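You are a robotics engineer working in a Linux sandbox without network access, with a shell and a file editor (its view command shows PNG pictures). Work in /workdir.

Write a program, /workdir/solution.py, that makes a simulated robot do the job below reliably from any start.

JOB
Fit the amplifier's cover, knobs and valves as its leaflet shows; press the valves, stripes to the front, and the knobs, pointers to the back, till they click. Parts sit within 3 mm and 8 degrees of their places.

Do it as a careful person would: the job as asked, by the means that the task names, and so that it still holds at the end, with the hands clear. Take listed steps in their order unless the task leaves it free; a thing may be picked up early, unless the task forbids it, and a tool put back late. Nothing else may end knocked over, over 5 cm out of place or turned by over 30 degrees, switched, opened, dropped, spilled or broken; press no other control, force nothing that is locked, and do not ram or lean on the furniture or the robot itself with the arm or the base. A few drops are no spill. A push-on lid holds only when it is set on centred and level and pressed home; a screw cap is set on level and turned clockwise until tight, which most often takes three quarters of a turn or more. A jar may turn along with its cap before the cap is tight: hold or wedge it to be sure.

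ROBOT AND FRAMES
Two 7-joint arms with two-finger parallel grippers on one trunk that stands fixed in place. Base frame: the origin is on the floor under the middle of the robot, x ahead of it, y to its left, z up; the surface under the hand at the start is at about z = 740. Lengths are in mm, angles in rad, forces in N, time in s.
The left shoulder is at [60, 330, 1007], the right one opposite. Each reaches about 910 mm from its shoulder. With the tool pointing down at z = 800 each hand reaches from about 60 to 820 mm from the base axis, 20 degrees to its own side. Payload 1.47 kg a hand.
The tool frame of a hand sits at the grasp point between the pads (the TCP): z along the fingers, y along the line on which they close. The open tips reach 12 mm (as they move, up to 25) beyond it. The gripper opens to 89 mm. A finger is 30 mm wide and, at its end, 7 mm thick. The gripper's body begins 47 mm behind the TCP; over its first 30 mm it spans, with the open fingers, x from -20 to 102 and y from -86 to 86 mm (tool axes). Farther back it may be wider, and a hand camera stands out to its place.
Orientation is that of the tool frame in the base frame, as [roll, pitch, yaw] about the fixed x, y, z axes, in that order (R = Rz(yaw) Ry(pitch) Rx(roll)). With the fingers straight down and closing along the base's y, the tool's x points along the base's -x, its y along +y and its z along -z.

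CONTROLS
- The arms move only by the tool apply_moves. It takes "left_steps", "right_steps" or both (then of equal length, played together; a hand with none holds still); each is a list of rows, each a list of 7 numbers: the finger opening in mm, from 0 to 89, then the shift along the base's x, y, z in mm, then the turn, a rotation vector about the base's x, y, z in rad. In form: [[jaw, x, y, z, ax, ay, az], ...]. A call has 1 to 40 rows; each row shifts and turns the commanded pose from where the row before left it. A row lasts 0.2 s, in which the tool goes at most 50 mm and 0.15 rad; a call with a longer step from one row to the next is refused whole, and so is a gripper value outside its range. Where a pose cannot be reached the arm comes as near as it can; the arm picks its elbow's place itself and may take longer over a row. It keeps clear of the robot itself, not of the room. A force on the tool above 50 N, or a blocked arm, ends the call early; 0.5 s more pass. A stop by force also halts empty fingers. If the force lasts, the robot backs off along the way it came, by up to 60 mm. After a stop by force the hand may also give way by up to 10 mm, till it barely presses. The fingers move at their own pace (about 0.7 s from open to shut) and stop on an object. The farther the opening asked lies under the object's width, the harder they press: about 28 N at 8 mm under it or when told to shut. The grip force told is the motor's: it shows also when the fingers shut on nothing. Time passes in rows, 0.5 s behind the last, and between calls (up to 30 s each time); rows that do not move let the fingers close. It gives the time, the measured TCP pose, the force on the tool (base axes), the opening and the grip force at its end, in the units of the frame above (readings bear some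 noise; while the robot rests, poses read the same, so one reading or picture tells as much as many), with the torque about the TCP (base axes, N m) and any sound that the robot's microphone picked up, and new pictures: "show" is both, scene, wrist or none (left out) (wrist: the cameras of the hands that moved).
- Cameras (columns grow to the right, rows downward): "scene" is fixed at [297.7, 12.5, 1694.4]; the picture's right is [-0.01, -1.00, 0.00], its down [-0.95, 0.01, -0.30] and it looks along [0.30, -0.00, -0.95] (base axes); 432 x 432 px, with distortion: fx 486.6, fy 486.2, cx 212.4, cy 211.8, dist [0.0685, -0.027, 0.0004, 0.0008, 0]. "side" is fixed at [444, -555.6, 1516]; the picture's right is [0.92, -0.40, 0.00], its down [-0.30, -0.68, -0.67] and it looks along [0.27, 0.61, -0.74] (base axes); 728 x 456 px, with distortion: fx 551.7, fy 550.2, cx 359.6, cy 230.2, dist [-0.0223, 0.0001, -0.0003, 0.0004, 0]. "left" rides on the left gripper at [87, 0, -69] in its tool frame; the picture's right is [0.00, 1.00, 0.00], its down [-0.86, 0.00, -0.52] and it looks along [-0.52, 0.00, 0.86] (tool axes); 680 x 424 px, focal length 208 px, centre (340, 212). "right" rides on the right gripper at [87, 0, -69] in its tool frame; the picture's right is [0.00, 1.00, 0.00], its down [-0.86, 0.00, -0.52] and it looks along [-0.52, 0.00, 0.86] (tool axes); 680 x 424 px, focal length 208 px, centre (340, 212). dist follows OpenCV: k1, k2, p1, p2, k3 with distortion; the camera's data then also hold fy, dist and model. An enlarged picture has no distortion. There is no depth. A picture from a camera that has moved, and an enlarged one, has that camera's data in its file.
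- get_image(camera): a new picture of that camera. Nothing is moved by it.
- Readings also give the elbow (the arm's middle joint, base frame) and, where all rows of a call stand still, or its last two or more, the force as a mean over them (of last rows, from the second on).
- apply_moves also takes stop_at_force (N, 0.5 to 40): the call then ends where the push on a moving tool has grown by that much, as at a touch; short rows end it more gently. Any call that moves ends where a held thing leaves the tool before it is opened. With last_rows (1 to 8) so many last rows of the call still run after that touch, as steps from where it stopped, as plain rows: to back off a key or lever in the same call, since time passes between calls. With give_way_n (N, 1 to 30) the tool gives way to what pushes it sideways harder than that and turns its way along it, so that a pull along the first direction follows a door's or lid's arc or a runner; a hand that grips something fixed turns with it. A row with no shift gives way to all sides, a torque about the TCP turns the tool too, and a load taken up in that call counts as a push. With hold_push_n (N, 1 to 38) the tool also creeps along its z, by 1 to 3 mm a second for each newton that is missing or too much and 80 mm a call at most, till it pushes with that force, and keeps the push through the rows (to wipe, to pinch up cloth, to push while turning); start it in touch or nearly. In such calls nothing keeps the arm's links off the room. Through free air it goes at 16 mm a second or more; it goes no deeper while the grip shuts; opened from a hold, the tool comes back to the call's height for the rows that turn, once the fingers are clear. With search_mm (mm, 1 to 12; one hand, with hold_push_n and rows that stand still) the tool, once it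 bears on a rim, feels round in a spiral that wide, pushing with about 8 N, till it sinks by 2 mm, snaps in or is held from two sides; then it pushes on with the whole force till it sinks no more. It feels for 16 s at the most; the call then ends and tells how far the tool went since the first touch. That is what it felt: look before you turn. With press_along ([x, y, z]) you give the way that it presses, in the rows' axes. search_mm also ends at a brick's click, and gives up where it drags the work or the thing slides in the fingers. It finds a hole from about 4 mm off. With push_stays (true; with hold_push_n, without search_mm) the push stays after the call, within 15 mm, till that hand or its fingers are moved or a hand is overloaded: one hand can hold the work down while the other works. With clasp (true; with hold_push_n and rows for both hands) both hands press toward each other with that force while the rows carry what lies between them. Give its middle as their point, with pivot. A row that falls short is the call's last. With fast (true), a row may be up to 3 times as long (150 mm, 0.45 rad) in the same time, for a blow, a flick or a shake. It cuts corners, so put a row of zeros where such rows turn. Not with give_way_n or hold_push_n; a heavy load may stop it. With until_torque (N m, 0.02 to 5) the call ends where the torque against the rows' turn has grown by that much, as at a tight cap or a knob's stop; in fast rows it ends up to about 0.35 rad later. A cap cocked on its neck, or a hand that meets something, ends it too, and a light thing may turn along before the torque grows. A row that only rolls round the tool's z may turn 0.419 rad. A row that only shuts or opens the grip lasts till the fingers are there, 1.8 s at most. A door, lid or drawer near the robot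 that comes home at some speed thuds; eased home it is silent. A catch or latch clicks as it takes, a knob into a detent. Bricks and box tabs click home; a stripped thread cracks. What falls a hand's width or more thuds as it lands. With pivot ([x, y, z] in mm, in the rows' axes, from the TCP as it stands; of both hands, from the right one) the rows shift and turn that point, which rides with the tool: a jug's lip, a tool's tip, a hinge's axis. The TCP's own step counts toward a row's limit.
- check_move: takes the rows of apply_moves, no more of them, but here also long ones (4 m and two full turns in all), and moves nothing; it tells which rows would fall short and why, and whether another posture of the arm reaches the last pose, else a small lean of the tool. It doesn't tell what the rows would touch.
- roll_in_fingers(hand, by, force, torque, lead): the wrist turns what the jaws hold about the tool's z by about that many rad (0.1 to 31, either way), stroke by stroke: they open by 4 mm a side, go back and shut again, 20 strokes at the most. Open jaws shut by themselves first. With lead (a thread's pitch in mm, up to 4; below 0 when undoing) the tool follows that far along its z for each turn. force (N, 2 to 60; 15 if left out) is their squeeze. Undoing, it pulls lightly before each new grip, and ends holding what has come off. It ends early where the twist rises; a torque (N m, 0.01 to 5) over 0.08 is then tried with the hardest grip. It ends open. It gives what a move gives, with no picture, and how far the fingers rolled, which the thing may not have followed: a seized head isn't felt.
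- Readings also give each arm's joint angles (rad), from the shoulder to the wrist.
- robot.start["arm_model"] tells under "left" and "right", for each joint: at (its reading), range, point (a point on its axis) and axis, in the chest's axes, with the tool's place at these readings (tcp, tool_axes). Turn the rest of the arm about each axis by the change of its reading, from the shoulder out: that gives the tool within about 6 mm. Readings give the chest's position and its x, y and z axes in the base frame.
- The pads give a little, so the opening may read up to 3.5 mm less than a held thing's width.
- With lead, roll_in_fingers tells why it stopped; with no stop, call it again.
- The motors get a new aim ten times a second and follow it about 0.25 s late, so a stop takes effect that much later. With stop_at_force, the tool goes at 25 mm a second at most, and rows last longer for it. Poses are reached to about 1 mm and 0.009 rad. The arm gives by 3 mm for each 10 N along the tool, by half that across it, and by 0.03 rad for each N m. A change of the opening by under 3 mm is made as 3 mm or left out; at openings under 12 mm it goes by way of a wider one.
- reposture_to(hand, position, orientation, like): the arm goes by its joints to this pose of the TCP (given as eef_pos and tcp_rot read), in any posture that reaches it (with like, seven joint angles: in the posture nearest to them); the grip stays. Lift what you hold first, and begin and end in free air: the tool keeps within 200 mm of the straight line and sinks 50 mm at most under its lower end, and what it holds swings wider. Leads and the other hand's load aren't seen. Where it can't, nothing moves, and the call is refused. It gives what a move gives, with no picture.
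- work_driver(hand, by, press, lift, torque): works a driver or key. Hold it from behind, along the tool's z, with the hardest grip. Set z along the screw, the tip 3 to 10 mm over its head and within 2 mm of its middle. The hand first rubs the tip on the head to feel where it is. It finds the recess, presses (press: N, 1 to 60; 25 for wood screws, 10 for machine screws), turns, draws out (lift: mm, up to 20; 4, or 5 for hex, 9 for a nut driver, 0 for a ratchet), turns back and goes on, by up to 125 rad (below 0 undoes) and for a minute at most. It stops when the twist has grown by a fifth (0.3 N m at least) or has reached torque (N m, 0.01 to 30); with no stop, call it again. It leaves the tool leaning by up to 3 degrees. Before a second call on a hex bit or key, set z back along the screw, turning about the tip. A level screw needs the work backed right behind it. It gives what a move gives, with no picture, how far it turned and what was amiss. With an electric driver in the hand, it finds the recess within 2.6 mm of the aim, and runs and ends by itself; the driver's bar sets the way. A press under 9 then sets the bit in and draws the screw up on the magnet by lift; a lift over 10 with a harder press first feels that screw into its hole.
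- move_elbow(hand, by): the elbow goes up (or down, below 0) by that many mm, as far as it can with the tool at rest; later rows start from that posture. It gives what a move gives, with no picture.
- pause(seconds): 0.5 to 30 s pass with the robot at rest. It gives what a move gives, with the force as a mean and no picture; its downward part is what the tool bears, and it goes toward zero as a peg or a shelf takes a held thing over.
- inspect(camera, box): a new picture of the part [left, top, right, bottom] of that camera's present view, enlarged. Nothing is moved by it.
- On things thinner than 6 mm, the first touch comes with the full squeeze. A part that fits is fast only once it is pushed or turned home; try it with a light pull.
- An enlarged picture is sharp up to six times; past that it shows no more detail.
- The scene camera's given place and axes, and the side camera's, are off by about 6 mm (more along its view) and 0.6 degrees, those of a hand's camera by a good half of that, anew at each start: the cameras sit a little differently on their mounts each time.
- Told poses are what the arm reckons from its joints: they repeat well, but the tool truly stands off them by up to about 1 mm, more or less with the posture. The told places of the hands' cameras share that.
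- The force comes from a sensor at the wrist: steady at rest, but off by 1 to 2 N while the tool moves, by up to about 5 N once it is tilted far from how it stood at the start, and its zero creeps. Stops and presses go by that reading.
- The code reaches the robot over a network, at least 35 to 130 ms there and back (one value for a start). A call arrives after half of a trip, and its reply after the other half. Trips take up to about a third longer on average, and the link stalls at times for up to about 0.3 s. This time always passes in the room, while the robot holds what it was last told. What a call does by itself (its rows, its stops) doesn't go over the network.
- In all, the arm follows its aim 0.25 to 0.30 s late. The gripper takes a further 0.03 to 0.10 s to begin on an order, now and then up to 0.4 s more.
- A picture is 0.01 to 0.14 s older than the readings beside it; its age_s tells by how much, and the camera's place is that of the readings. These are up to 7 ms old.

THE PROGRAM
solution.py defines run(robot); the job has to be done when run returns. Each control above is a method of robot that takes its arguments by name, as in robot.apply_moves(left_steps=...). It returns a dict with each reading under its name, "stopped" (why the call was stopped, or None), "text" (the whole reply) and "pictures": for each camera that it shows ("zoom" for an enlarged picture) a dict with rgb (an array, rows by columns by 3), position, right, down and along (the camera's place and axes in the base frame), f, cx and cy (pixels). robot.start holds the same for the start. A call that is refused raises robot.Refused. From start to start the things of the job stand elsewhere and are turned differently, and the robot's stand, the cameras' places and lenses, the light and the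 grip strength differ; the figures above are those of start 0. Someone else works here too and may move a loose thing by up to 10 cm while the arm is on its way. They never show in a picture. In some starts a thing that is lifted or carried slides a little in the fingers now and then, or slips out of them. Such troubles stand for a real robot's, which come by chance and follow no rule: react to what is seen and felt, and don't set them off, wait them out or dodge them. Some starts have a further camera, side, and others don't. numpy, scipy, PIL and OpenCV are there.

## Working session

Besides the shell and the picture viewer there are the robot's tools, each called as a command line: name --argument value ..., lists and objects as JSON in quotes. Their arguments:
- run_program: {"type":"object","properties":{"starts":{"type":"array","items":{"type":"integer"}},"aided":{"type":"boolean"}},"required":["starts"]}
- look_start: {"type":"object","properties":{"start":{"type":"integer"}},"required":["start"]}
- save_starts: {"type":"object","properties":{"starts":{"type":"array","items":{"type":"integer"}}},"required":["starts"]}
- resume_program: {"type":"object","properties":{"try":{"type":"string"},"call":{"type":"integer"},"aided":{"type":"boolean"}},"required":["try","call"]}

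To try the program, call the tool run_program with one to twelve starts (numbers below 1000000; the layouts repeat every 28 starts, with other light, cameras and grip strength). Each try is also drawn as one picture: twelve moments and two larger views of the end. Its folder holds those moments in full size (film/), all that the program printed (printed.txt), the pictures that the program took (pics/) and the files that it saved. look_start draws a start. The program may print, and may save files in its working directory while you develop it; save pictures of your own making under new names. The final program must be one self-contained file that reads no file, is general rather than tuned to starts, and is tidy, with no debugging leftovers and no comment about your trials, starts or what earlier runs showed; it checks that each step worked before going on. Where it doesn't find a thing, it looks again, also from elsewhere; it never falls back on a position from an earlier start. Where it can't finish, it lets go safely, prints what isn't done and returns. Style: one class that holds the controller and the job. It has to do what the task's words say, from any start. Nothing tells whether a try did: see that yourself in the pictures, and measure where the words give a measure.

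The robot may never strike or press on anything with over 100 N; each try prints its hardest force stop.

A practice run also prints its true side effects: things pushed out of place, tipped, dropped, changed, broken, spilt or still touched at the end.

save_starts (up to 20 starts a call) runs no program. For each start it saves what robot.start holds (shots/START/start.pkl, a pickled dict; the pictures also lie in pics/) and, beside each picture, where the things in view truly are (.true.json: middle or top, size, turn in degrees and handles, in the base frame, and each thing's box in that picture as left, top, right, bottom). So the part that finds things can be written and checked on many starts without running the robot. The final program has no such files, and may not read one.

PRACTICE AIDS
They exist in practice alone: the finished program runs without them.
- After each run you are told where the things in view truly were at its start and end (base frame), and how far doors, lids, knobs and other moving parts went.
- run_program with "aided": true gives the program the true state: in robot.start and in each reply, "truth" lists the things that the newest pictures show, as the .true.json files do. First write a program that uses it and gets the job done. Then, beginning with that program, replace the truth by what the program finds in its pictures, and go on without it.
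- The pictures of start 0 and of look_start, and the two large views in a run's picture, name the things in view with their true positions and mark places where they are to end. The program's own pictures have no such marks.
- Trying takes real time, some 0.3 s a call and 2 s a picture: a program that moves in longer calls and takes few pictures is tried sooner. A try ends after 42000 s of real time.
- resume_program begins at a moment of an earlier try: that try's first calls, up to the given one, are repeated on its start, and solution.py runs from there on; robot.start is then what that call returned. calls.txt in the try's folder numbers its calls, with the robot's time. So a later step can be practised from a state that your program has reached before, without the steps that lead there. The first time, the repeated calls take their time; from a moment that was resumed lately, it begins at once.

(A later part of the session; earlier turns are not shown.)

run_program --starts '[117,112,113,106]' --aided true

```text
start 117: the program ran to its end; ended at 1762 s after 890 calls; force stops 0; side effects: none; picture: runs/032_start117/film.png
truly, at the start (base frame, mm): valve amplifier middle [503.0, 93.0, 783.0], turned 179.0 degrees; transformer cover middle [659.0, 9.0, 763.0], turned 64.0 degrees; large valve middle [685.0, 211.0, 790.0], turned -59.0 degrees; large valve middle [537.0, 236.0, 790.0], turned -154.0 degrees; rectifier valve middle [611.0, 223.0, 782.0], turned -129.0 degrees; small valve middle [493.0, -95.0, 777.0], turned -39.0 degrees; small valve middle [433.0, -96.0, 777.0], turned -124.0 degrees; control knob middle [627.0, -186.0, 749.0], turned -154.0 degrees; control knob middle [595.0, -119.0, 749.0], turned -29.0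 degrees; gauze panel middle [512.0, -300.0, 787.0], turned -90.0 degrees; short valve holder middle [463.0, -95.0, 748.0], turned -89.0 degrees; gauze panel middle [554.0, -300.0, 787.0], turned -90.0 degrees; gauze panel middle [596.0, -300.0, 787.0], turned -90.0 degrees; gauze panel middle [638.0, -300.0, 787.0], turned -90.0 degrees; panel holder middle [575.0, -300.0, 748.0], turned -90.0 degrees; long valve holder middle [611.0, 223.0, 748.0], turned -99.0 degrees
truly, at the end (base frame, mm): valve amplifier middle [503.0, 93.0, 783.0], turned 179.0 degrees; transformer cover middle [502.0, 57.0, 807.0], turned -1.0 degrees; large valve middle [564.0, 62.0, 829.0], turned 179.0 degrees; large valve middle [440.0, 64.0, 829.0], turned 179.0 degrees; rectifier valve middle [611.0, 223.0, 782.0], turned -129.0 degrees; small valve middle [543.0, 110.0, 817.0], turned 179.0 degrees; small valve middle [537.0, 13.0, 751.0], turned -152.0 degrees; control knob middle [574.0, 138.0, 793.0], turned 179.0 degrees; control knob middle [434.0, 140.0, 793.0], turned 178.0 degrees; thumb nut middle [469.0, -490.0, 748.0], turned -90.0 degrees; thumb nut middle [469.0, -420.0, 748.0], turned -90.0 degrees; cheese safe frame middle [578.0, -455.0, 797.0], turned -90.0 degrees; gauze panel middle [512.0, -300.0, 787.0], turned -90.0 degrees; gauze panel middle [554.0, -300.0, 787.0], turned -90.0 degrees; gauze panel middle [596.0, -300.0, 787.0], turned -90.0 degrees; panel holder middle [575.0, -300.0, 748.0], turned -90.0 degrees
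Interrupted: a cover isn't where it was seen.
Interrupted: a part has slipped out of the fingers.
Interrupted: a part has slipped out of the fingers.
Interrupted: a part has slipped out of the fingers.
Interrupted: a small valve isn't where it was seen.
Interrupted: no hand can bring a small valve to its place.
Interrupted: no hand can bring a small valve to its place.
Interrupted: a small valve isn't where it was seen.
Not done: a small valve isn't fitted; a rectifier valve isn't fitted.
filled 6 calls 890 t 1762.4

start 112: the program ran to its end; ended at 1587 s after 874 calls; force stops 0; side effects: none; picture: runs/032_start112/film.png
truly, at the start (base frame, mm): valve amplifier middle [527.0, 3.0, 783.0], turned -144.0 degrees; transformer cover middle [690.0, -32.0, 763.0], turned 81.0 degrees; large valve middle [686.0, 168.0, 790.0], turned -59.0 degrees; large valve middle [538.0, 192.0, 790.0], turned -154.0 degrees; rectifier valve middle [612.0, 180.0, 782.0], turned -129.0 degrees; small valve middle [637.0, -152.0, 777.0], turned -47.0 degrees; small valve middle [577.0, -145.0, 777.0], turned -132.0 degrees; control knob middle [687.0, -224.0, 749.0], turned -139.0 degrees; control knob middle [455.0, -168.0, 749.0], turned 4.0 degrees; short valve holder middle [607.0, -148.0, 748.0], turned -97.0 degrees; gauze panel middle [562.0, -350.0, 787.0], turned -90.0 degrees; gauze panel middle [604.0, -350.0, 787.0], turned -90.0 degrees; gauze panel middle [646.0, -350.0, 787.0], turned -90.0 degrees; long valve holder middle [612.0, 180.0, 748.0], turned -99.0 degrees; panel holder middle [625.0, -350.0, 748.0], turned -90.0 degrees; gauze panel middle [688.0, -350.0, 787.0], turned -90.0 degrees
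truly, at the end (base frame, mm): valve amplifier middle [527.0, 3.0, 783.0], turned -144.0 degrees; transformer cover middle [549.0, -27.0, 807.0], turned 36.0 degrees; large valve middle [495.0, -58.0, 829.0], turned -144.0 degrees; large valve middle [595.0, 15.0, 829.0], turned -144.0 degrees; rectifier valve middle [612.0, 180.0, 782.0], turned -129.0 degrees; small valve middle [549.0, 40.0, 817.0], turned -144.0 degrees; small valve middle [583.0, -135.0, 767.0], turned -107.0 degrees; control knob middle [557.0, 81.0, 793.0], turned -145.0 degrees; control knob middle [444.0, -1.0, 793.0], turned -145.0 degrees; thumb nut middle [519.0, -470.0, 748.0], turned -90.0 degrees; thumb nut middle [519.0, -540.0, 748.0], turned -90.0 degrees; gauze panel middle [562.0, -350.0, 787.0], turned -90.0 degrees; gauze panel middle [604.0, -350.0, 787.0], turned -90.0 degrees; cheese safe frame middle [628.0, -505.0, 797.0], turned -90.0 degrees; gauze panel middle [646.0, -350.0, 787.0], turned -90.0 degrees; panel holder middle [625.0, -350.0, 748.0], turned -90.0 degrees
Interrupted: a part has slipped out of the fingers.
Interrupted: a part has slipped out of the fingers.
Interrupted: a part has slipped out of the fingers.
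Interrupted: no small valve is to be found.
Interrupted: no small valve is to be found.
Interrupted: a small valve isn't where it was seen.
Interrupted: a small valve isn't where it was seen.
Interrupted: no small valve is to be found.
Not done: a small valve isn't fitted; a rectifier valve isn't fitted.
filled 6 calls 874 t 1586.5

start 113: the program ran to its end; ended at 1673 s after 931 calls; force stops 0; side effects: va small1 on the floor; picture: runs/032_start113/film.png
truly, at the start (base frame, mm): valve amplifier middle [594.0, -90.0, 783.0], turned 144.0 degrees; transformer cover middle [773.0, -180.0, 763.0], turned 167.0 degrees; large valve middle [708.0, 82.0, 790.0], turned -54.0 degrees; large valve middle [559.0, 91.0, 790.0], turned -149.0 degrees; rectifier valve middle [634.0, 86.0, 782.0], turned -124.0 degrees; small valve middle [593.0, -255.0, 777.0], turned -53.0 degrees; small valve middle [534.0, -241.0, 777.0], turned -138.0 degrees; control knob middle [693.0, -245.0, 749.0], turned -115.0 degrees; control knob middle [465.0, -278.0, 749.0], turned -30.0 degrees; long valve holder middle [634.0, 86.0, 748.0], turned -94.0 degrees; short valve holder middle [563.0, -248.0, 748.0], turned -103.0 degrees; gauze panel middle [562.0, -450.0, 787.0], turned -90.0 degrees; gauze panel middle [604.0, -450.0, 787.0], turned -90.0 degrees; gauze panel middle [646.0, -450.0, 787.0], turned -90.0 degrees; panel holder middle [625.0, -450.0, 748.0], turned -90.0 degrees
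truly, at the end (base frame, mm): valve amplifier middle [594.0, -90.0, 783.0], turned 144.0 degrees; transformer cover middle [572.0, -118.0, 807.0], turned 144.0 degrees; large valve middle [526.0, -77.0, 829.0], turned 143.0 degrees; large valve middle [626.0, -151.0, 829.0], turned 142.0 degrees; rectifier valve middle [634.0, 86.0, 782.0], turned -124.0 degrees; small valve middle [636.0, -99.0, 817.0], turned 144.0 degrees; small valve middle [372.0, -212.0, 11.0], turned -72.0 degrees; control knob middle [677.0, -94.0, 793.0], turned 143.0 degrees; control knob middle [564.0, -12.0, 793.0], turned 142.0 degrees; gauze panel middle [562.0, -450.0, 787.0], turned -90.0 degrees; thumb nut middle [519.0, -570.0, 748.0], turned -90.0 degrees; gauze panel middle [604.0, -450.0, 787.0], turned -90.0 degrees; thumb nut middle [519.0, -640.0, 748.0], turned -90.0 degrees; gauze panel middle [646.0, -450.0, 787.0], turned -90.0 degrees; panel holder middle [625.0, -450.0, 748.0], turned -90.0 degrees; cheese safe frame middle [628.0, -605.0, 797.0], turned -90.0 degrees
Interrupted: a cover isn't where it was seen.
Interrupted: a part has slipped out of the fingers.
Interrupted: a part has slipped out of the fingers.
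Interrupted: a part has slipped out of the fingers.
Interrupted: no small valve is to be found.
Interrupted: no small valve is to be found.
Interrupted: no small valve is to be found.
Interrupted: no small valve is to be found.
Not done: a small valve isn't fitted; a rectifier valve isn't fitted.
filled 6 calls 931 t 1672.7

start 106: the program ran to its end; ended at 660 s after 219 calls; force stops 0; side effects: none; picture: runs/032_start106/film.png
truly, at the start (base frame, mm): valve amplifier middle [619.0, 15.0, 783.0], turned -95.0 degrees; transformer cover middle [704.0, -156.0, 763.0], turned -156.0 degrees; large valve middle [701.0, 178.0, 790.0], turned -60.0 degrees; large valve middle [553.0, 204.0, 790.0], turned -155.0 degrees; rectifier valve middle [627.0, 191.0, 782.0], turned -130.0 degrees; small valve middle [619.0, -148.0, 777.0], turned -38.0 degrees; small valve middle [559.0, -150.0, 777.0], turned -123.0 degrees; control knob middle [673.0, -248.0, 749.0], turned -110.0 degrees; control knob middle [524.0, -243.0, 749.0], turned -67.0 degrees; short valve holder middle [589.0, -149.0, 748.0], turned -88.0 degrees; gauze panel middle [562.0, -350.0, 787.0], turned -90.0 degrees; gauze panel middle [604.0, -350.0, 787.0], turned -90.0 degrees; gauze panel middle [646.0, -350.0, 787.0], turned -90.0 degrees; long valve holder middle [627.0, 191.0, 748.0], turned -100.0 degrees; panel holder middle [625.0, -350.0, 748.0], turned -90.0 degrees; gauze panel middle [688.0, -350.0, 787.0], turned -90.0 degrees
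truly, at the end (base frame, mm): valve amplifier middle [619.0, 15.0, 783.0], turned -95.0 degrees; transformer cover middle [728.0, -5.0, 765.0], turned -75.0 degrees; large valve middle [701.0, 178.0, 790.0], turned -60.0 degrees; large valve middle [553.0, 204.0, 790.0], turned -155.0 degrees; rectifier valve middle [627.0, 191.0, 782.0], turned -130.0 degrees; small valve middle [619.0, -148.0, 777.0], turned -38.0 degrees; small valve middle [559.0, -150.0, 777.0], turned -123.0 degrees; control knob middle [673.0, -248.0, 749.0], turned -110.0 degrees; control knob middle [524.0, -243.0, 749.0], turned -67.0 degrees; thumb nut middle [519.0, -470.0, 748.0], turned -90.0 degrees; thumb nut middle [519.0, -540.0, 748.0], turned -90.0 degrees; gauze panel middle [562.0, -350.0, 787.0], turned -90.0 degrees; gauze panel middle [604.0, -350.0, 787.0], turned -90.0 degrees; cheese safe frame middle [628.0, -505.0, 797.0], turned -90.0 degrees; gauze panel middle [646.0, -350.0, 787.0], turned -90.0 degrees; panel holder middle [625.0, -350.0, 748.0], turned -90.0 degrees
Interrupted: a cover isn't where it was seen.
Interrupted: a part has slipped out of the fingers.
Interrupted: no hand can bring a cover to its place.
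Interrupted: no hand can bring a cover to its place.
Interrupted: no hand can bring a cover to its place.
Interrupted: no hand can bring a cover to its place.
Interrupted: no hand can bring a cover to its place.
Interrupted: no hand can bring a cover to its place.
Not done: a cover isn't fitted; a knob isn't fitted; a knob isn't fitted; a large valve isn't fitted; a large valve isn't fitted; a small valve isn't fitted; a small valve isn't fitted; a rectifier valve isn't fitted.
filled 0 calls 219 t 659.7
```

```bash
cd /workdir && ls && ls runs | tail -30 && wc -l src/*
```

```text
__pycache__
dev
pics
runs
shots
solution.py
src
src_v019
src_v021
src_v024
src_v025
src_v028
src_v029
start0
view
027_start7
028_start110
028_start111
028_start112
028_start113
028_start114
028_start115
028_start116
028_start117
028_start118
028_start119
028_start120
028_start121
029_start106
029_start112
029_start113
029_start117
029_start119
030_start112
030_start113
030_start117
030_start119
031_start112
031_start113
031_start117
031_start119
032_start106
032_start112
032_start113
032_start117
  308 src/0_head.py
  179 src/1_arm.py
  170 src/2_plan.py
  286 src/3_see.py
  225 src/4_find.py
  377 src/5_job.py
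 1545 total
```

```bash
cd /workdir && cat src/0_head* src/1_arm* src/2_plan*
```

```text
"""Fits the valve amplifier's cover, knobs and valves in the order of its leaflet.

Things are found by matching the edges of their models in the pictures: roughly with the
scene camera, exactly with the camera of the hand that handles them. Each grasp is planned
for both ends of its way, and each part is pressed in straight until it clicks.

Lengths are in mm, angles in rad, forces in N. A pose is a 4 x 4 matrix. The amplifier's
frame has its origin under its middle and its front towards -y. A part's frame has its origin
in the middle of the face it sits on, and is parallel to the amplifier's once it is fitted.
"""

import contextlib
import itertools
from types import SimpleNamespace as Record

import cv2
import numpy as np
from scipy.spatial.transform import Rotation

DEG = np.pi / 180
TURN = 2 * np.pi
UP = np.array([0.0, 0.0, 1.0])
# The height of the table, and one at which a hand is well above all that stands on it.
TABLE, HIGH = 740.0, 1027.0
SIDES = {"left": 1, "right": -1}
# How far from a shoulder a thing on the table can be taken, and how far the tool may lean.
REACH, MOST_LEAN = 830.0, 45 * DEG
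# The square of ground that is surveyed: its middle, half its side, and the side of one cell.
MIDDLE, SURVEYED, CELL = np.array([560.0, 50.0]), 520.0, 0.8

# half, radius, height: outer shape. lead: how far it slides onto its seat. stem: what sticks
# out under its origin. It is gripped `grip` above its origin, `bite` behind the fingertips,
# with no corner of a finger lower than `floor`. It is looked at with the hand `vantage` aside.
# wobble: how many degrees it tends to tip in the fingers, across and along the pads.
# rests: how it waits, then how it can lie after a fall, each as its tilt and its roll in
# degrees and its origin's height.
# A valve has a base of radius `base`, and a pale disc inside its glass at the height `disc`.
KINDS = {
    "cover": Record(
        half=(28, 25), radius=0, height=46, lead=42, stem=0, grip=36, bite=14, floor=12,
        vantage=-70, wobble=(0, 0.5), rests=((0, 0, 0), (90, 0, 28), (90, 90, 25), (180, 0, 46))),
    "knob": Record(
        half=(0, 0), radius=12.3, height=17.6, lead=11, stem=0, grip=9, bite=5, floor=3,
        vantage=-40, wobble=(0, 0), rests=((0, 0, 0), (98, 0, 13), (180, 0, 17))),
    "large valve": Record(
        half=(0, 0), radius=19, height=78, lead=10, stem=10, grip=42, bite=11, floor=19,
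        vantage=35, wobble=(2, 2), rests=((0, 0, 16), (0, 0, 10), (86, 0, 16)), base=16, disc=57.3),
    "small valve": Record(
        half=(0, 0), radius=10.4, height=53, lead=10, stem=10, grip=31, bite=11, floor=18,
        vantage=35, wobble=(0, 2), rests=((0, 0, 16), (0, 0, 10), (92, 0, 12)), base=11.5,
        disc=39.2),
    "rectifier valve": Record(
        half=(0, 0), radius=13, height=62, lead=10, stem=10, grip=37, bite=14, floor=18,
        vantage=35, wobble=(0, 2), rests=((0, 0, 16), (0, 0, 10), (91, 0, 14)), base=14, disc=45.8),
}
AMPLIFIER = "amplifier"
CHEEK, DECK, SOCKET_TOP = 43.2, 44.0, 55.0
SEATS = (
    ("cover", 0, 36, DECK),
    ("knob", -70, -46, DECK), ("knob", 70, -46, DECK),
    ("large valve", -62, 30, SOCKET_TOP), ("large valve", 62, 30, SOCKET_TOP),
    ("small valve", -40, -18, SOCKET_TOP), ("small valve", 40, -18, SOCKET_TOP),
    ("rectifier valve", 0, -42, SOCKET_TOP),
)
# The leans of a grasp. A knob takes no upright one, as a fingertip's corner is to press it.
LEANS = np.array([0, -7, 7, -14, 14, -21, 21, -28, 28, -36, 36]) * DEG
YAWS = np.arange(0, 360, 30) * DEG
TOOL_DOWN = np.diag([-1.0, 1.0, -1.0, 1.0])
# How much wider than a part the fingers stand before they take it and after they leave it.
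TAKING_PLAY, LEAVING_PLAY = 14.0, 7.0
# Where a part is tried, along the tool's x and y, as long as it misses its seat.
ASIDES = ((0, 0), (0, 0), (1.1, 0), (-1.1, 0), (0, 0.9), (0, -0.9), (2, 0), (-2, 0))
# Raised where a step didn't work; the job then looks afresh and tries again, so many times.
Mishap, PATIENCE = RuntimeError, 8


def pose_of(shift=(0, 0, 0), turn=(0, 0, 0)):
    """The pose with this position and this rotation vector."""
    pose = np.eye(4)
    pose[:3, :3] = cv2.Rodrigues(np.array(turn, float))[0]
    pose[:3, 3] = shift
    return pose


def upright(x=0.0, y=0.0, z=0.0, yaw=0.0):
    return pose_of((x, y, z), (0, 0, yaw))


def raised(pose, by):
    return upright(z=by) @ pose


def inverse(pose):
    return np.linalg.inv(pose)


def carry(pose, points):
    """Points given in a pose's frame, in the frame that the pose is given in."""
    return np.asarray(points, float) @ pose[:3, :3].T + pose[:3, 3]


def step_between(start, goal):
    """Shift and rotation vector, in fixed axes, that lead from one pose to another."""
    turn = Rotation.from_matrix(goal[:3, :3] @ start[:3, :3].T).as_rotvec()
    return np.r_[goal[:3, 3] - start[:3, 3], turn]


def stepped(pose, step):
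    result = pose_of(turn=step[3:]) @ pose
    result[:3, 3] = pose[:3, 3] + step[:3]
    return result


def yaw_of(pose):
    return np.arctan2(pose[1, 0], pose[0, 0])


def tilt_of(pose):
    return np.arccos(np.clip(pose[2, 2], -1, 1))


def fallen(pose):
    return tilt_of(pose) > 60 * DEG


def lying(pose):
    return abs(pose[2, 2]) < 0.5


def middle_of(kind, pose):
    return carry(pose, (SOCKET_TOP if kind == AMPLIFIER else KINDS[kind].height / 2) * UP)


def wrapped(angle):
    return (angle + np.pi) % TURN - np.pi


def length(vectors):
    return np.linalg.norm(vectors, axis=-1)


def grid(*axes):
    return np.array(list(itertools.product(*axes)), float)


def best_of(matches):
    return max(matches, key=lambda match: match.quality)


def cheapest(plans):
    return min(plans, key=lambda plan: plan.cost)


def block(pose, half, top, radius=0.0, bottom=0.0):
    """A solid along a pose's z: a rectangle with these half sides, widened by `radius`."""
    return Record(frame=inverse(pose), half=np.array(half, float), radius=radius,
                  bottom=bottom, top=top)


def corners_of(solid, margin=0.0):
    x, y = solid.half + solid.radius + margin
    return carry(inverse(solid.frame), grid((-x, x), (-y, y), (solid.bottom, solid.top)))


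def gap(solid, points):
    """How far points are from a solid; below zero inside it."""
    local = carry(solid.frame, points)
    beyond = np.abs(local[..., :2]) - solid.half
    aside = length(np.maximum(beyond, 0)) + np.minimum(beyond.max(-1), 0) - solid.radius
    along = np.maximum(local[..., 2] - solid.top, solid.bottom - local[..., 2])
    return np.maximum(aside, along)


def hides(solid, eye, points):
    """Which points a solid hides from an eye."""
    start = carry(solid.frame, eye)
    rays = carry(solid.frame, points) - start + 1e-9
    reach = solid.half + solid.radius
    ends = (np.array([[*-reach, solid.bottom], [*reach, solid.top]])[:, None] - start) / rays
    enter, leave = ends.min(0).max(-1), ends.max(0).min(-1)
    if solid.radius:
        flat = (rays[:, :2] ** 2).sum(1)
        middle = -rays[:, :2] @ start[:2] / flat
        spread = middle ** 2 - (start[:2] @ start[:2] - solid.radius ** 2) / flat
        spread = np.sqrt(np.maximum(spread, 0))
        enter, leave = np.maximum(enter, middle - spread), np.minimum(leave, middle + spread)
    return np.maximum(enter, 0) < np.minimum(leave, 1 - 4 / length(rays))


# A model's outline is an array of edge points. Each row holds the point, the edge's direction,
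# the way to the middle of the patch that it bounds, and whether that patch is LIGHT or DARK.
LIGHT, DARK, EITHER = 1, -1, 0


def stroke(start, end, inward, tone, count):
    points = np.linspace(start, end, 2 * count + 1)[1::2]
    way = np.subtract(end, start)
    return np.c_[points, np.tile([*way / length(way), *inward, tone], (count, 1))]


def ring(centre, radius, tone, count):
    angles = (np.arange(count) + 0.5) * TURN / count
    out = np.c_[np.cos(angles), np.sin(angles), np.zeros(count)]
    return np.c_[centre + radius * out, np.cross(UP, out), -radius * out, np.full(count, tone)]


def bar(start, end, aside, tone, count):
    """A painted bar from start to end, with `aside` leading from its middle to one side."""
    start, end, aside = (np.array(vector, float) for vector in (start, end, aside))
    return np.vstack([stroke(start + aside, end + aside, -aside, tone, count),
                      stroke(start - aside, end - aside, aside, tone, count),
                      stroke(start - aside / 2, start + aside / 2, (end - start) / 8, tone, 2)])


def facing(edges, eye):
    """Which points of a ring lie on the side of their cylinder that an eye sees."""
    return ((edges[:, :3] - eye) * edges[:, 6:9]).sum(1) > 0


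def flanks(eye, low, high, count, depth=1.0):
    """The two sides of a dark drum between two (radius, height) rims, as an eye sees them."""
    sides = []
    for side in (-1, 1):
        angle = np.arctan2(eye[1], eye[0]) + side * np.arccos(min(1, low[0] / length(eye[:2])))
        out = np.array([np.cos(angle), np.sin(angle), 0])
        ends = [radius * out + (0, 0, height) for radius, height in (low, high)]
        sides.append(stroke(*ends, -depth * out, DARK, count))
    return np.vstack(sides)


def box_outline(eye, half, near):
    """The edges of a standing dark box as an eye sees it.

    Those of its top count most, as no shadow blurs them. Its rim is rounded: from afar the top
    looks a little smaller, and from very near the rim shows as several lines and is left out.
    """
    centre, axes, edges = half * UP, np.diag(half), []
    for along, one, other in ((0, 1, 2), (1, 2, 0), (2, 0, 1)):
        for faces in itertools.product((axes[one], -axes[one]), (axes[other], -axes[other])):
            middle = centre + faces[0] + faces[1]
            shown, top = sum((eye - middle) @ face > 0 for face in faces), middle[2] > centre[2]
            middle[:2] -= top * np.sign(middle[:2]) * max(0, length(eye) - 200) / 1500
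            if shown == 1 or (shown == 2 and not (near and top)):
                edges.append(stroke(middle - 0.92 * axes[along], middle + 0.92 * axes[along],
                                    centre - middle, DARK if shown == 1 else EITHER,
                                    12 if near or top else 5))
    return np.vstack(edges)


def knob_outline(eye):
    """The silhouette of a knob, which is a drum on a wider skirt."""
    drum, skirt = block(np.eye(4), (0, 0), 16.9, 11.3), block(np.eye(4), (0, 0), 2, 12.75)
    foot, top = ring((0, 0, 1.8), 12.75, DARK, 40), ring((0, 0, 16.9), 10.85, DARK, 36)
    foot[facing(foot, eye) == (eye[2] > 0), 2] = 0.3
    bore = ring((0, 0, 0), 3.1, DARK, 12 * (eye[2] < -length(eye) / 3))
    upper = np.vstack([top[facing(top, eye) != (eye[2] > 17)],
                       flanks(eye, (11.6, 8), (11.1, 15), 3)])
    return np.vstack([bore, foot[~hides(drum, eye, foot[:, :3])],
                      upper[~hides(skirt, eye, 2 * upper[:, :3] - eye)]])


def valve_outline(eye, shape, on_side):
    """A valve's dark base, the pale disc in its glass and, if it lies, the dark plate too."""
    foot = ring((0, 0, 0.2), shape.base - 0.4, DARK, 48)
    foot = foot[facing(foot, eye) == (eye[2] > 0)]
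    disc = ring((0, 0, shape.disc), 0.714 * shape.base, EITHER, 32)
    disc[disc[:, :2] @ eye[:2] > 0.5 * shape.base * length(eye[:2]), 9] = LIGHT
    base = (shape.base - 0.3, 1), (shape.base - 0.1, 15)
    plate = (0.58 * shape.base, 22), (0.58 * shape.base, shape.disc - 3)
    if on_side:
        return np.vstack([foot[::2], disc, flanks(eye, *base, 12, 10), flanks(eye, *plate, 5, 5)])
    return np.vstack([foot, disc, flanks(eye, *base, 5)])


def coarser_than(size, edges):
    return edges[length(edges[:, 6:9]) > size]


def carry_edges(pose, edges):
    turn = pose[:3, :3].T
    return np.c_[carry(pose, edges[:, :3]), edges[:, 3:6] @ turn, edges[:, 6:9] @ turn, edges[:, 9]]


class AmplifierFitter:
    """The controller of both arms, and the job."""

    def __init__(self, robot):
        self.robot = robot
        self.reading = robot.start
        self.aim = {hand: self.tool(hand) for hand in SIDES}
        self.jaw = {hand: 89.0 for hand in SIDES}
        self.arms = {hand: self.measure_arm(hand) for hand in SIDES}
        self.working_hand = None
        self.mounts = {hand: inverse(self.tool(hand)) @ self.view_of(picture).pose
                       for hand, picture in robot.start["pictures"].items() if hand in SIDES}
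        self.calibrated = set()
        self.scene_error = np.zeros(3)
        self.held = None
        self.clicked = False
        self.decoys = []
        self.dropped = {}
        self.overview = self.first_overview = None
        self.holders = {}
        self.amplifier = None
        self.parts = []
        self.seats = [Record(kind=kind, pose=upright(x, y, z), filled=False, fault="isn't fitted")
                      for kind, x, y, z in SEATS]

    # ---------------------------------------------------------------- the arms

    def tool(self, hand):
        turn = Rotation.from_euler("xyz", self.reading[hand + "_tcp_rot"]).as_rotvec()
        return pose_of(self.reading[hand + "_eef_pos"], turn)

    def force(self, hand):
        return np.array(self.reading[hand + "_contact_force"], float)

    def opening(self, hand):
        return float(self.reading[hand + "_grip_width"])

    def measure_arm(self, hand):
        """The shoulder's place and the lengths that decide what an arm reaches."""
        model = self.robot.start["arm_model"][hand]
        shoulder, elbow, wrist = (np.array(model["point"][joint]) for joint in (0, 3, 5))
        to_tool = np.array(model["tcp"]) - wrist
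        along = abs(to_tool @ model["axis"][6])
        return Record(shoulder=shoulder + self.robot.start["chest position"],
                      span=length(elbow - shoulder) + length(wrist - elbow),
                      along=along, aside=np.sqrt(to_tool @ to_tool - along ** 2))

    def posture(self, hand, tools):
        """Reach to spare, and the wrist's winding (0 to a full turn), at these tool poses."""
        arm = self.arms[hand]
        local = np.einsum("...ji,...j->...i", tools[..., :3, :3], tools[..., :3, 3] - arm.shoulder)
        stretch = np.hypot(local[..., 2] - arm.along, length(local[..., :2]) - arm.aside)
        return arm.span - stretch, np.arctan2(-local[..., 1], -local[..., 0]) % TURN

    def bearing(self, hand, position):
        offset = position[:2] - self.arms[hand].shoulder[:2]
        return np.arctan2(offset[1], offset[0])

    def hanging(self, hand, position, winding):
        """The tool pointing down. At a winding of 0 its camera is on the shoulder's side."""
        return upright(*position, self.bearing(hand, np.asarray(position)) + winding) @ TOOL_DOWN

    def within_reach(self, hand, tool, pivot=None):
        """The same pose, leaning outwards about the TCP or a pivot until the arm reaches it."""
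        pivot = upright(*tool[:3, 3] if pivot is None else pivot)
        bearing = self.bearing(hand, tool[:3, 3])
        lean = pose_of(turn=0.5 * DEG * np.array([np.sin(bearing), -np.cos(bearing), 0]))
< truncated lines 351-375 >
...return True

    def follow(self, hand, poses, pace=35.0, **options):
        """Leads the tool through poses and tells whether it arrived.

        Half of what it ends off by is made up in the next move.
        """
        steps = []
        for start, goal in zip([self.aim[hand]] + poses, poses):
            step = step_between(start, goal)
            count = int(max(length(step[:3]) / pace, length(step[3:]) / 0.145)) + 1
            steps += [step / count] * count
        if not self.send(hand, steps + [np.zeros(6)], **options):
            return False
        miss = step_between(self.tool(hand), poses[-1])
        arrived = length(miss[:3]) < 20 and length(miss[3:]) < 0.2
        self.aim[hand] = stepped(self.tool(hand), arrived * miss / 2)
        return arrived

    def feel_to(self, hand, goal, limit=6.0):
        """Goes straight to a pose unless something is touched, and tells whether it arrived."""
        step = step_between(self.aim[hand], goal)
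        shares = np.linspace(0, 1, int(length(step[:3]) / 12) + 2)[1:]
        poses = [self.within_reach(hand, stepped(self.aim[hand], step * share)) for share in shares]
        return self.follow(hand, poses, pace=5.0, stop_at_force=limit)

    def nudge(self, hand, goal, climb):
        """One small step up or down that also steers the tool onto the vertical of a pose."""
        step = 0.8 * step_between(self.tool(hand), goal)
        step[2] = climb
        self.aim[hand] = stepped(self.aim[hand], step)
        return self.send(hand, [step])

    def settle(self, hand, goal, within):
        """Takes out what a move ended off by."""
        for _ in range(5):
            miss = step_between(self.tool(hand), goal)
            if length(miss[:2]) < within and abs(miss[2]) < 0.6:
                break
            self.nudge(hand, goal, 0.8 * miss[2])
        self.aim[hand] = self.tool(hand)

    def rise(self, hand, by, pace=15.0):
        heights = np.linspace(0, by, int(by / 12) + 2)[1:]
        poses = [self.within_reach(hand, raised(self.aim[hand], height)) for height in heights]
        return self.follow(hand, poses, pace)

    def travel(self, hand, goal):
        """Goes up, across and down, never past the wrist's stop. Tells whether it arrived."""
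        start = self.aim[hand]
        wrist = np.pi + SIDES[hand] * self.reading[hand + "_joint angles"][6]
        first = np.r_[start[:3, 3], self.lean_and_winding(hand, start, wrist)]
        last = np.r_[goal[:3, 3], self.lean_and_winding(hand, goal, self.posture(hand, goal)[1])]
        corners = np.array([first, first, last, last])
        corners[1:3, 2] = max(first[2], last[2])
        poses = []
        for here, there in zip(corners, corners[1:]):
            way = there - here
            count = int(np.ceil(max(length(way[:3]) / 28, length(way[3:]) / 0.1) - 0.1))
            for place in np.linspace(here, there, count + 1)[1:]:
                tool = stepped(self.hanging(hand, place[:3], place[6]), np.r_[0, 0, 0, place[3:6]])
                poses.append(self.within_reach(hand, tool))
        goal = self.within_reach(hand, goal)
        if self.follow(hand, poses[:-1] + [goal]):
            return True
        return not self.reading["stopped"] and self.reposture(hand, goal)

    def reposture(self, hand, goal):
        """Comes to a pose from high above in another posture, where a joint has met its stop."""
        self.rise(hand, max(0.0, HIGH - self.aim[hand][2, 3]))
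        above = self.within_reach(hand, raised(goal, max(0.0, HIGH - goal[2, 3])))
        wrist = SIDES[hand] * float(self.posture(hand, above)[1] - np.pi)
        self.reading = self.robot.reposture_to(
            hand=hand, position=above[:3, 3].tolist(),
            orientation=Rotation.from_matrix(above[:3, :3]).as_euler("xyz").tolist(),
            like=[*self.robot.start[hand + "_joint angles"][:6], wrist])
        self.aim[hand] = self.tool(hand)
        return not self.reading["stopped"] and self.follow(hand, [goal])

    def set_jaw(self, hand, opening):
        self.jaw[hand] = float(np.clip(opening, 0, 89))
        self.send(hand, [np.zeros(6)] * 2)

    def park(self, hand):
        """Takes an empty hand to its own side, out of the other's way and the cameras' view."""
        self.rise(hand, max(0.0, TABLE + 200 - self.aim[hand][2, 3]), pace=35.0)
        x, y = self.arms[hand].shoulder[:2] + (300, 170 * SIDES[hand])
        wrist = np.clip(self.reading[hand + "_joint angles"][6], -2.0, 2.0)
        if not self.travel(hand, self.hanging(hand, (x, y, HIGH), np.pi + SIDES[hand] * wrist)):
            raise Mishap(f"the {hand} hand can't be taken aside")
        self.lift_elbow(hand)
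        if self.working_hand == hand:
            self.working_hand = None

    def lift_elbow(self, hand):
        """Brings an elbow that has swung aside back over the line from shoulder to tool."""
        bearing = self.bearing(hand, self.tool(hand)[:3, 3])
        elbow = np.array(self.reading[hand + "_elbow"]) - self.arms[hand].shoulder
        if abs(elbow @ (-np.sin(bearing), np.cos(bearing), 0)) > 70:
            self.reading = self.robot.move_elbow(hand=hand, by=250)

    def use(self, hand):
        if self.working_hand not in (None, hand):
            self.park(self.working_hand)
        self.working_hand = hand
        if hand not in self.calibrated and self.amplifier is not None:
            self.calibrate(hand)

    def use_nearest(self, place):
        hand = min(SIDES, key=lambda hand: length(place - self.arms[hand].shoulder)
                   - 100 * (hand == self.working_hand))
        self.use(hand)
        return hand
    # ---------------------------------------------------------------- room for the hand

    @staticmethod
    def fingertip(opening):
        """How far the fingers reach beyond the TCP; they swing on links of 55 mm."""
        return np.sqrt(55 ** 2 - (opening / 2 - 9) ** 2) - 31.0

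    def gripper_boxes(self, opening):
        """The gripper as boxes in the tool frame, each as its spans in x, y and z."""
        pad, tip = opening / 2, self.fingertip(opening)
        finger = [((-16, 16), (pad, pad + 7), (tip - 41, tip)),
                  ((-8, 8), (pad + 7, pad + 14), (tip - 41, tip - 8)),
                  ((-15, 15), (pad + 2, pad + 20), (tip - 56, tip - 37)),
                  ((-9, 9), (pad + 15, pad + 35), (tip - 68, tip - 49)),
                  ((-8, 8), (50, 62 + 0.27 * opening), (-80, -43))]
        other = [(x, (-y[1], -y[0]), z) for x, y, z in finger]
        body = [((-26, 26), (-52, 52), (-90, -47)), ((-58, 70), (-20, 20), (-120, -80))]
        camera, wrist = ((70, 104), (-15, 15), (-88, -50)), ((-42, 42), (-42, 42), (-220, -120))
        return np.array([*finger, *other, *body, camera, wrist], float)

    def gripper_points(self, opening):
        """Points on the gripper, densest on the faces that lead as it comes down."""
        points = []
        for x, y, z in self.gripper_boxes(opening):
            across = [np.linspace(*span, int((span[1] - span[0]) / 11) + 2) for span in (x, y)]
            points += itertools.product(*across, z[1:])
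            points += itertools.product(x, y, (z[0], z.mean()))
        return np.array(points)

    @staticmethod
    def solid_of(kind, pose):
        shape = KINDS[kind]
        return block(pose, shape.half, shape.height, shape.radius)

    def amplifier_solids(self, pose, but=None):
        solids = [block(pose, (95, 68), DECK), block(pose @ upright(y=36), (25, 22), 86)]
        for seat in self.seats:
            if "valve" in seat.kind:
                radius = KINDS[seat.kind].base + 2
                solids.append(block(pose @ seat.pose, (0, 0), 0, radius, DECK - SOCKET_TOP))
            if seat.filled and seat is not but:
                solids.append(self.solid_of(seat.kind, pose @ seat.pose))
        return solids

    def solids(self, but=None):
        """All that is known to stand on the table, but for one loose or seated part."""
        loose = [self.solid_of(part.kind, part.pose) for part in self.parts if part is not but]
        amplifier = [] if self.amplifier is None else self.amplifier_solids(self.amplifier, but)
        return loose + amplifier + list(self.holders.values())

    def clutter_depth(self, points):
        """How far points lie inside the ground that other people's things take up."""
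        pixels = self.project(self.overview, points * (1, 1, 0) + TABLE * UP)
        cells = np.clip(np.rint(pixels).astype(int), 0, len(self.overview.clutter) - 1)
        return self.overview.clutter[cells[..., 1], cells[..., 0]]

    def crowding(self, tools, opening, but):
        """A cost for each tool pose that grows as the gripper comes near to anything."""
        points = np.einsum("nij,mj->nmi", tools[:, :3, :3], self.gripper_points(opening))
        points += tools[:, None, :3, 3]
        room = np.min([gap(solid, points).min(1) for solid in self.solids(but)], axis=0)
        depth, height = self.clutter_depth(points), points[..., 2] - TABLE
        intrusion = np.minimum(depth + 15, 110 + 1.5 * np.maximum(depth, 0) - height).max(1)
        cost = 0.25 * np.maximum(8 - room, 0) ** 2 + 0.4 * np.clip(intrusion, 0, 60)
        return np.where((room < 1) | (height.min(1) < 0.5), np.inf, cost)

    def clear_height(self, start, goal):
        """The height above which the hand and its load pass freely between two places."""
        line = np.linspace(start, goal, 12)
        top = TABLE + (100 if self.clutter_depth(line).max() > -70 else 30)
        for solid in self.solids():
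            heights = corners_of(solid)[:, 2]
            line[:, 2] = heights.mean()
            if gap(solid, line).min() < 117:
                top = max(top, heights.max())
        return top + 17

    def lowest(self, tool, opening):
        """The height of the lowest point of the gripper and of what it holds."""
        points = self.gripper_points(opening)
        if self.held:
            points = np.vstack([points, carry(self.held.pose, -KINDS[self.held.kind].stem * UP)])
        return carry(tool, points)[:, 2].min()

    def go_above(self, hand, tool, opening=None, least=TABLE):
        """Brings the hand and its load over all that is in the way, to above a tool pose."""
        floor = max(least, self.clear_height(self.aim[hand][:3, 3], tool[:3, 3]))
        lift = floor - self.lowest(self.aim[hand], self.opening(hand))
        hover = floor - self.lowest(self.within_reach(hand, tool), opening or self.opening(hand))
        if self.rise(hand, max(lift, 0)):
            self.jaw[hand] = opening or self.jaw[hand]
            if self.travel(hand, raised(tool, max(hover, 0))):
                return
        raise Mishap(f"the {hand} hand was stopped on its way: {self.reading['stopped']}")

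    # ---------------------------------------------------------------- choosing a grasp

    @staticmethod
    def width_of(kind, grasp):
        """A part's width between the fingers; a grasp is the tool's pose in the part's frame."""
        shape = KINDS[kind]
        if shape.radius:
            return 2 * shape.radius
        return (2 * shape.half[0], 2 * shape.half[1], shape.height)[np.abs(grasp[:3, 1]).argmax()]

    def grasps(self, kind):
        """Grasps from above, from all sides and leaning more or less."""
        shape = KINDS[kind]
        grasps = []
        for side in np.arange(0, 360, 10 if shape.radius else 90) * DEG:
            tip = self.fingertip(self.width_of(kind, upright(yaw=side)))
            for lean in LEANS[kind == "knob":]:
                corner = shape.bite * np.cos(lean) + 16 * abs(np.sin(lean))
                contact = upright(z=max(shape.grip, shape.floor + corner), yaw=side)
                grasps.append(contact @ pose_of(turn=(0, lean, 0)) @ TOOL_DOWN
                              @ upright(z=shape.bite - tip))
        return np.array(grasps)

    def tipping_grasps(self, kind, roll, before, after):
        """Grasps across a fallen part's middle that keep clear of the table at two of its poses."""
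        shape, grasps = KINDS[kind], []
        level = upright(z=shape.height / 2, yaw=roll) @ pose_of(turn=(0, -tilt_of(before), 0))
        for side, lean in grid(YAWS[::6 if shape.radius else 3], np.arange(-54, 55, 18) * DEG):
            grasp = level @ upright(yaw=side) @ pose_of(turn=(0, lean, 0)) @ TOOL_DOWN
            width = self.width_of(kind, grasp)
            grasp = deepest = grasp @ upright(z=6 - self.fingertip(width))
            for pose in (before, after):
                lift = max(0.0, TABLE + 1.5 - self.lowest(pose @ grasp, width))
                grasp = inverse(pose) @ raised(pose @ grasp, lift)
            grasps.append(grasp if length((grasp - deepest)[:3, 3]) < 9 else deepest)
        return np.array(grasps)

    def end_costs(self, part, pose, grasps, play, lift, but):
        """For each hand, what each grasp costs with the part at a pose and `lift` above it."""
        tools = pose @ grasps
        widths = np.array([self.width_of(part.kind, grasp) for grasp in grasps])
        leans = np.arccos(np.clip(-tools[:, 2, 2], -1, 1)) / DEG
        common = np.where(leans > 57, np.inf, (leans / 11) ** 2 / 2)
        for width in set(widths):
            common[widths == width] += self.crowding(tools[widths == width], width + play, but)
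        costs = {}
        for hand in SIDES:
            spare, winding = self.posture(hand, tools)
            spare = np.minimum(spare, self.posture(hand, raised(tools, lift))[0])
            to_stop = (np.pi - np.abs(winding - np.pi)) / DEG
            strain = np.interp(spare, (11, 20, 45), (9, 3, 0))
            strain += np.interp(to_stop, (20, 45), (4, 0))
            costs[hand] = np.where((spare < 11) | (to_stop < 20), np.inf, common + strain)
        return costs

    def plan(self, part, goal, but, grasps=None):
        """The cheapest hand and grasp that bring a part from where it is to a pose.

        A valve is best held so that the hand's camera sees its stripe.
        """
        grasps = self.grasps(part.kind) if grasps is None else grasps
        taking = self.end_costs(part, part.pose, grasps, TAKING_PLAY, 20, but)
        leaving = self.end_costs(part, goal, grasps, LEAVING_PLAY, KINDS[part.kind].lead + 10, but)
        off_stripe = np.abs(np.arctan2(grasps[:, 0, 0], -grasps[:, 1, 0])) * ("valve" in part.kind)
        blindness = np.interp(off_stripe / DEG, (0, 40, 70), (0, 0.5, 6))
        plans = []
        for hand in SIDES:
            swing = self.posture(hand, goal @ grasps)[1] - self.posture(hand, part.pose @ grasps)[1]
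            costs = taking[hand] + leaving[hand] + blindness
            costs += 0.3 * np.abs(swing) + (hand != self.working_hand)
            best = costs.argmin()
            plans.append(Record(cost=costs[best], hand=hand, grasp=grasps[best], part=but,
                                pose=part.pose, goal=goal))
        return cheapest(plans)
```

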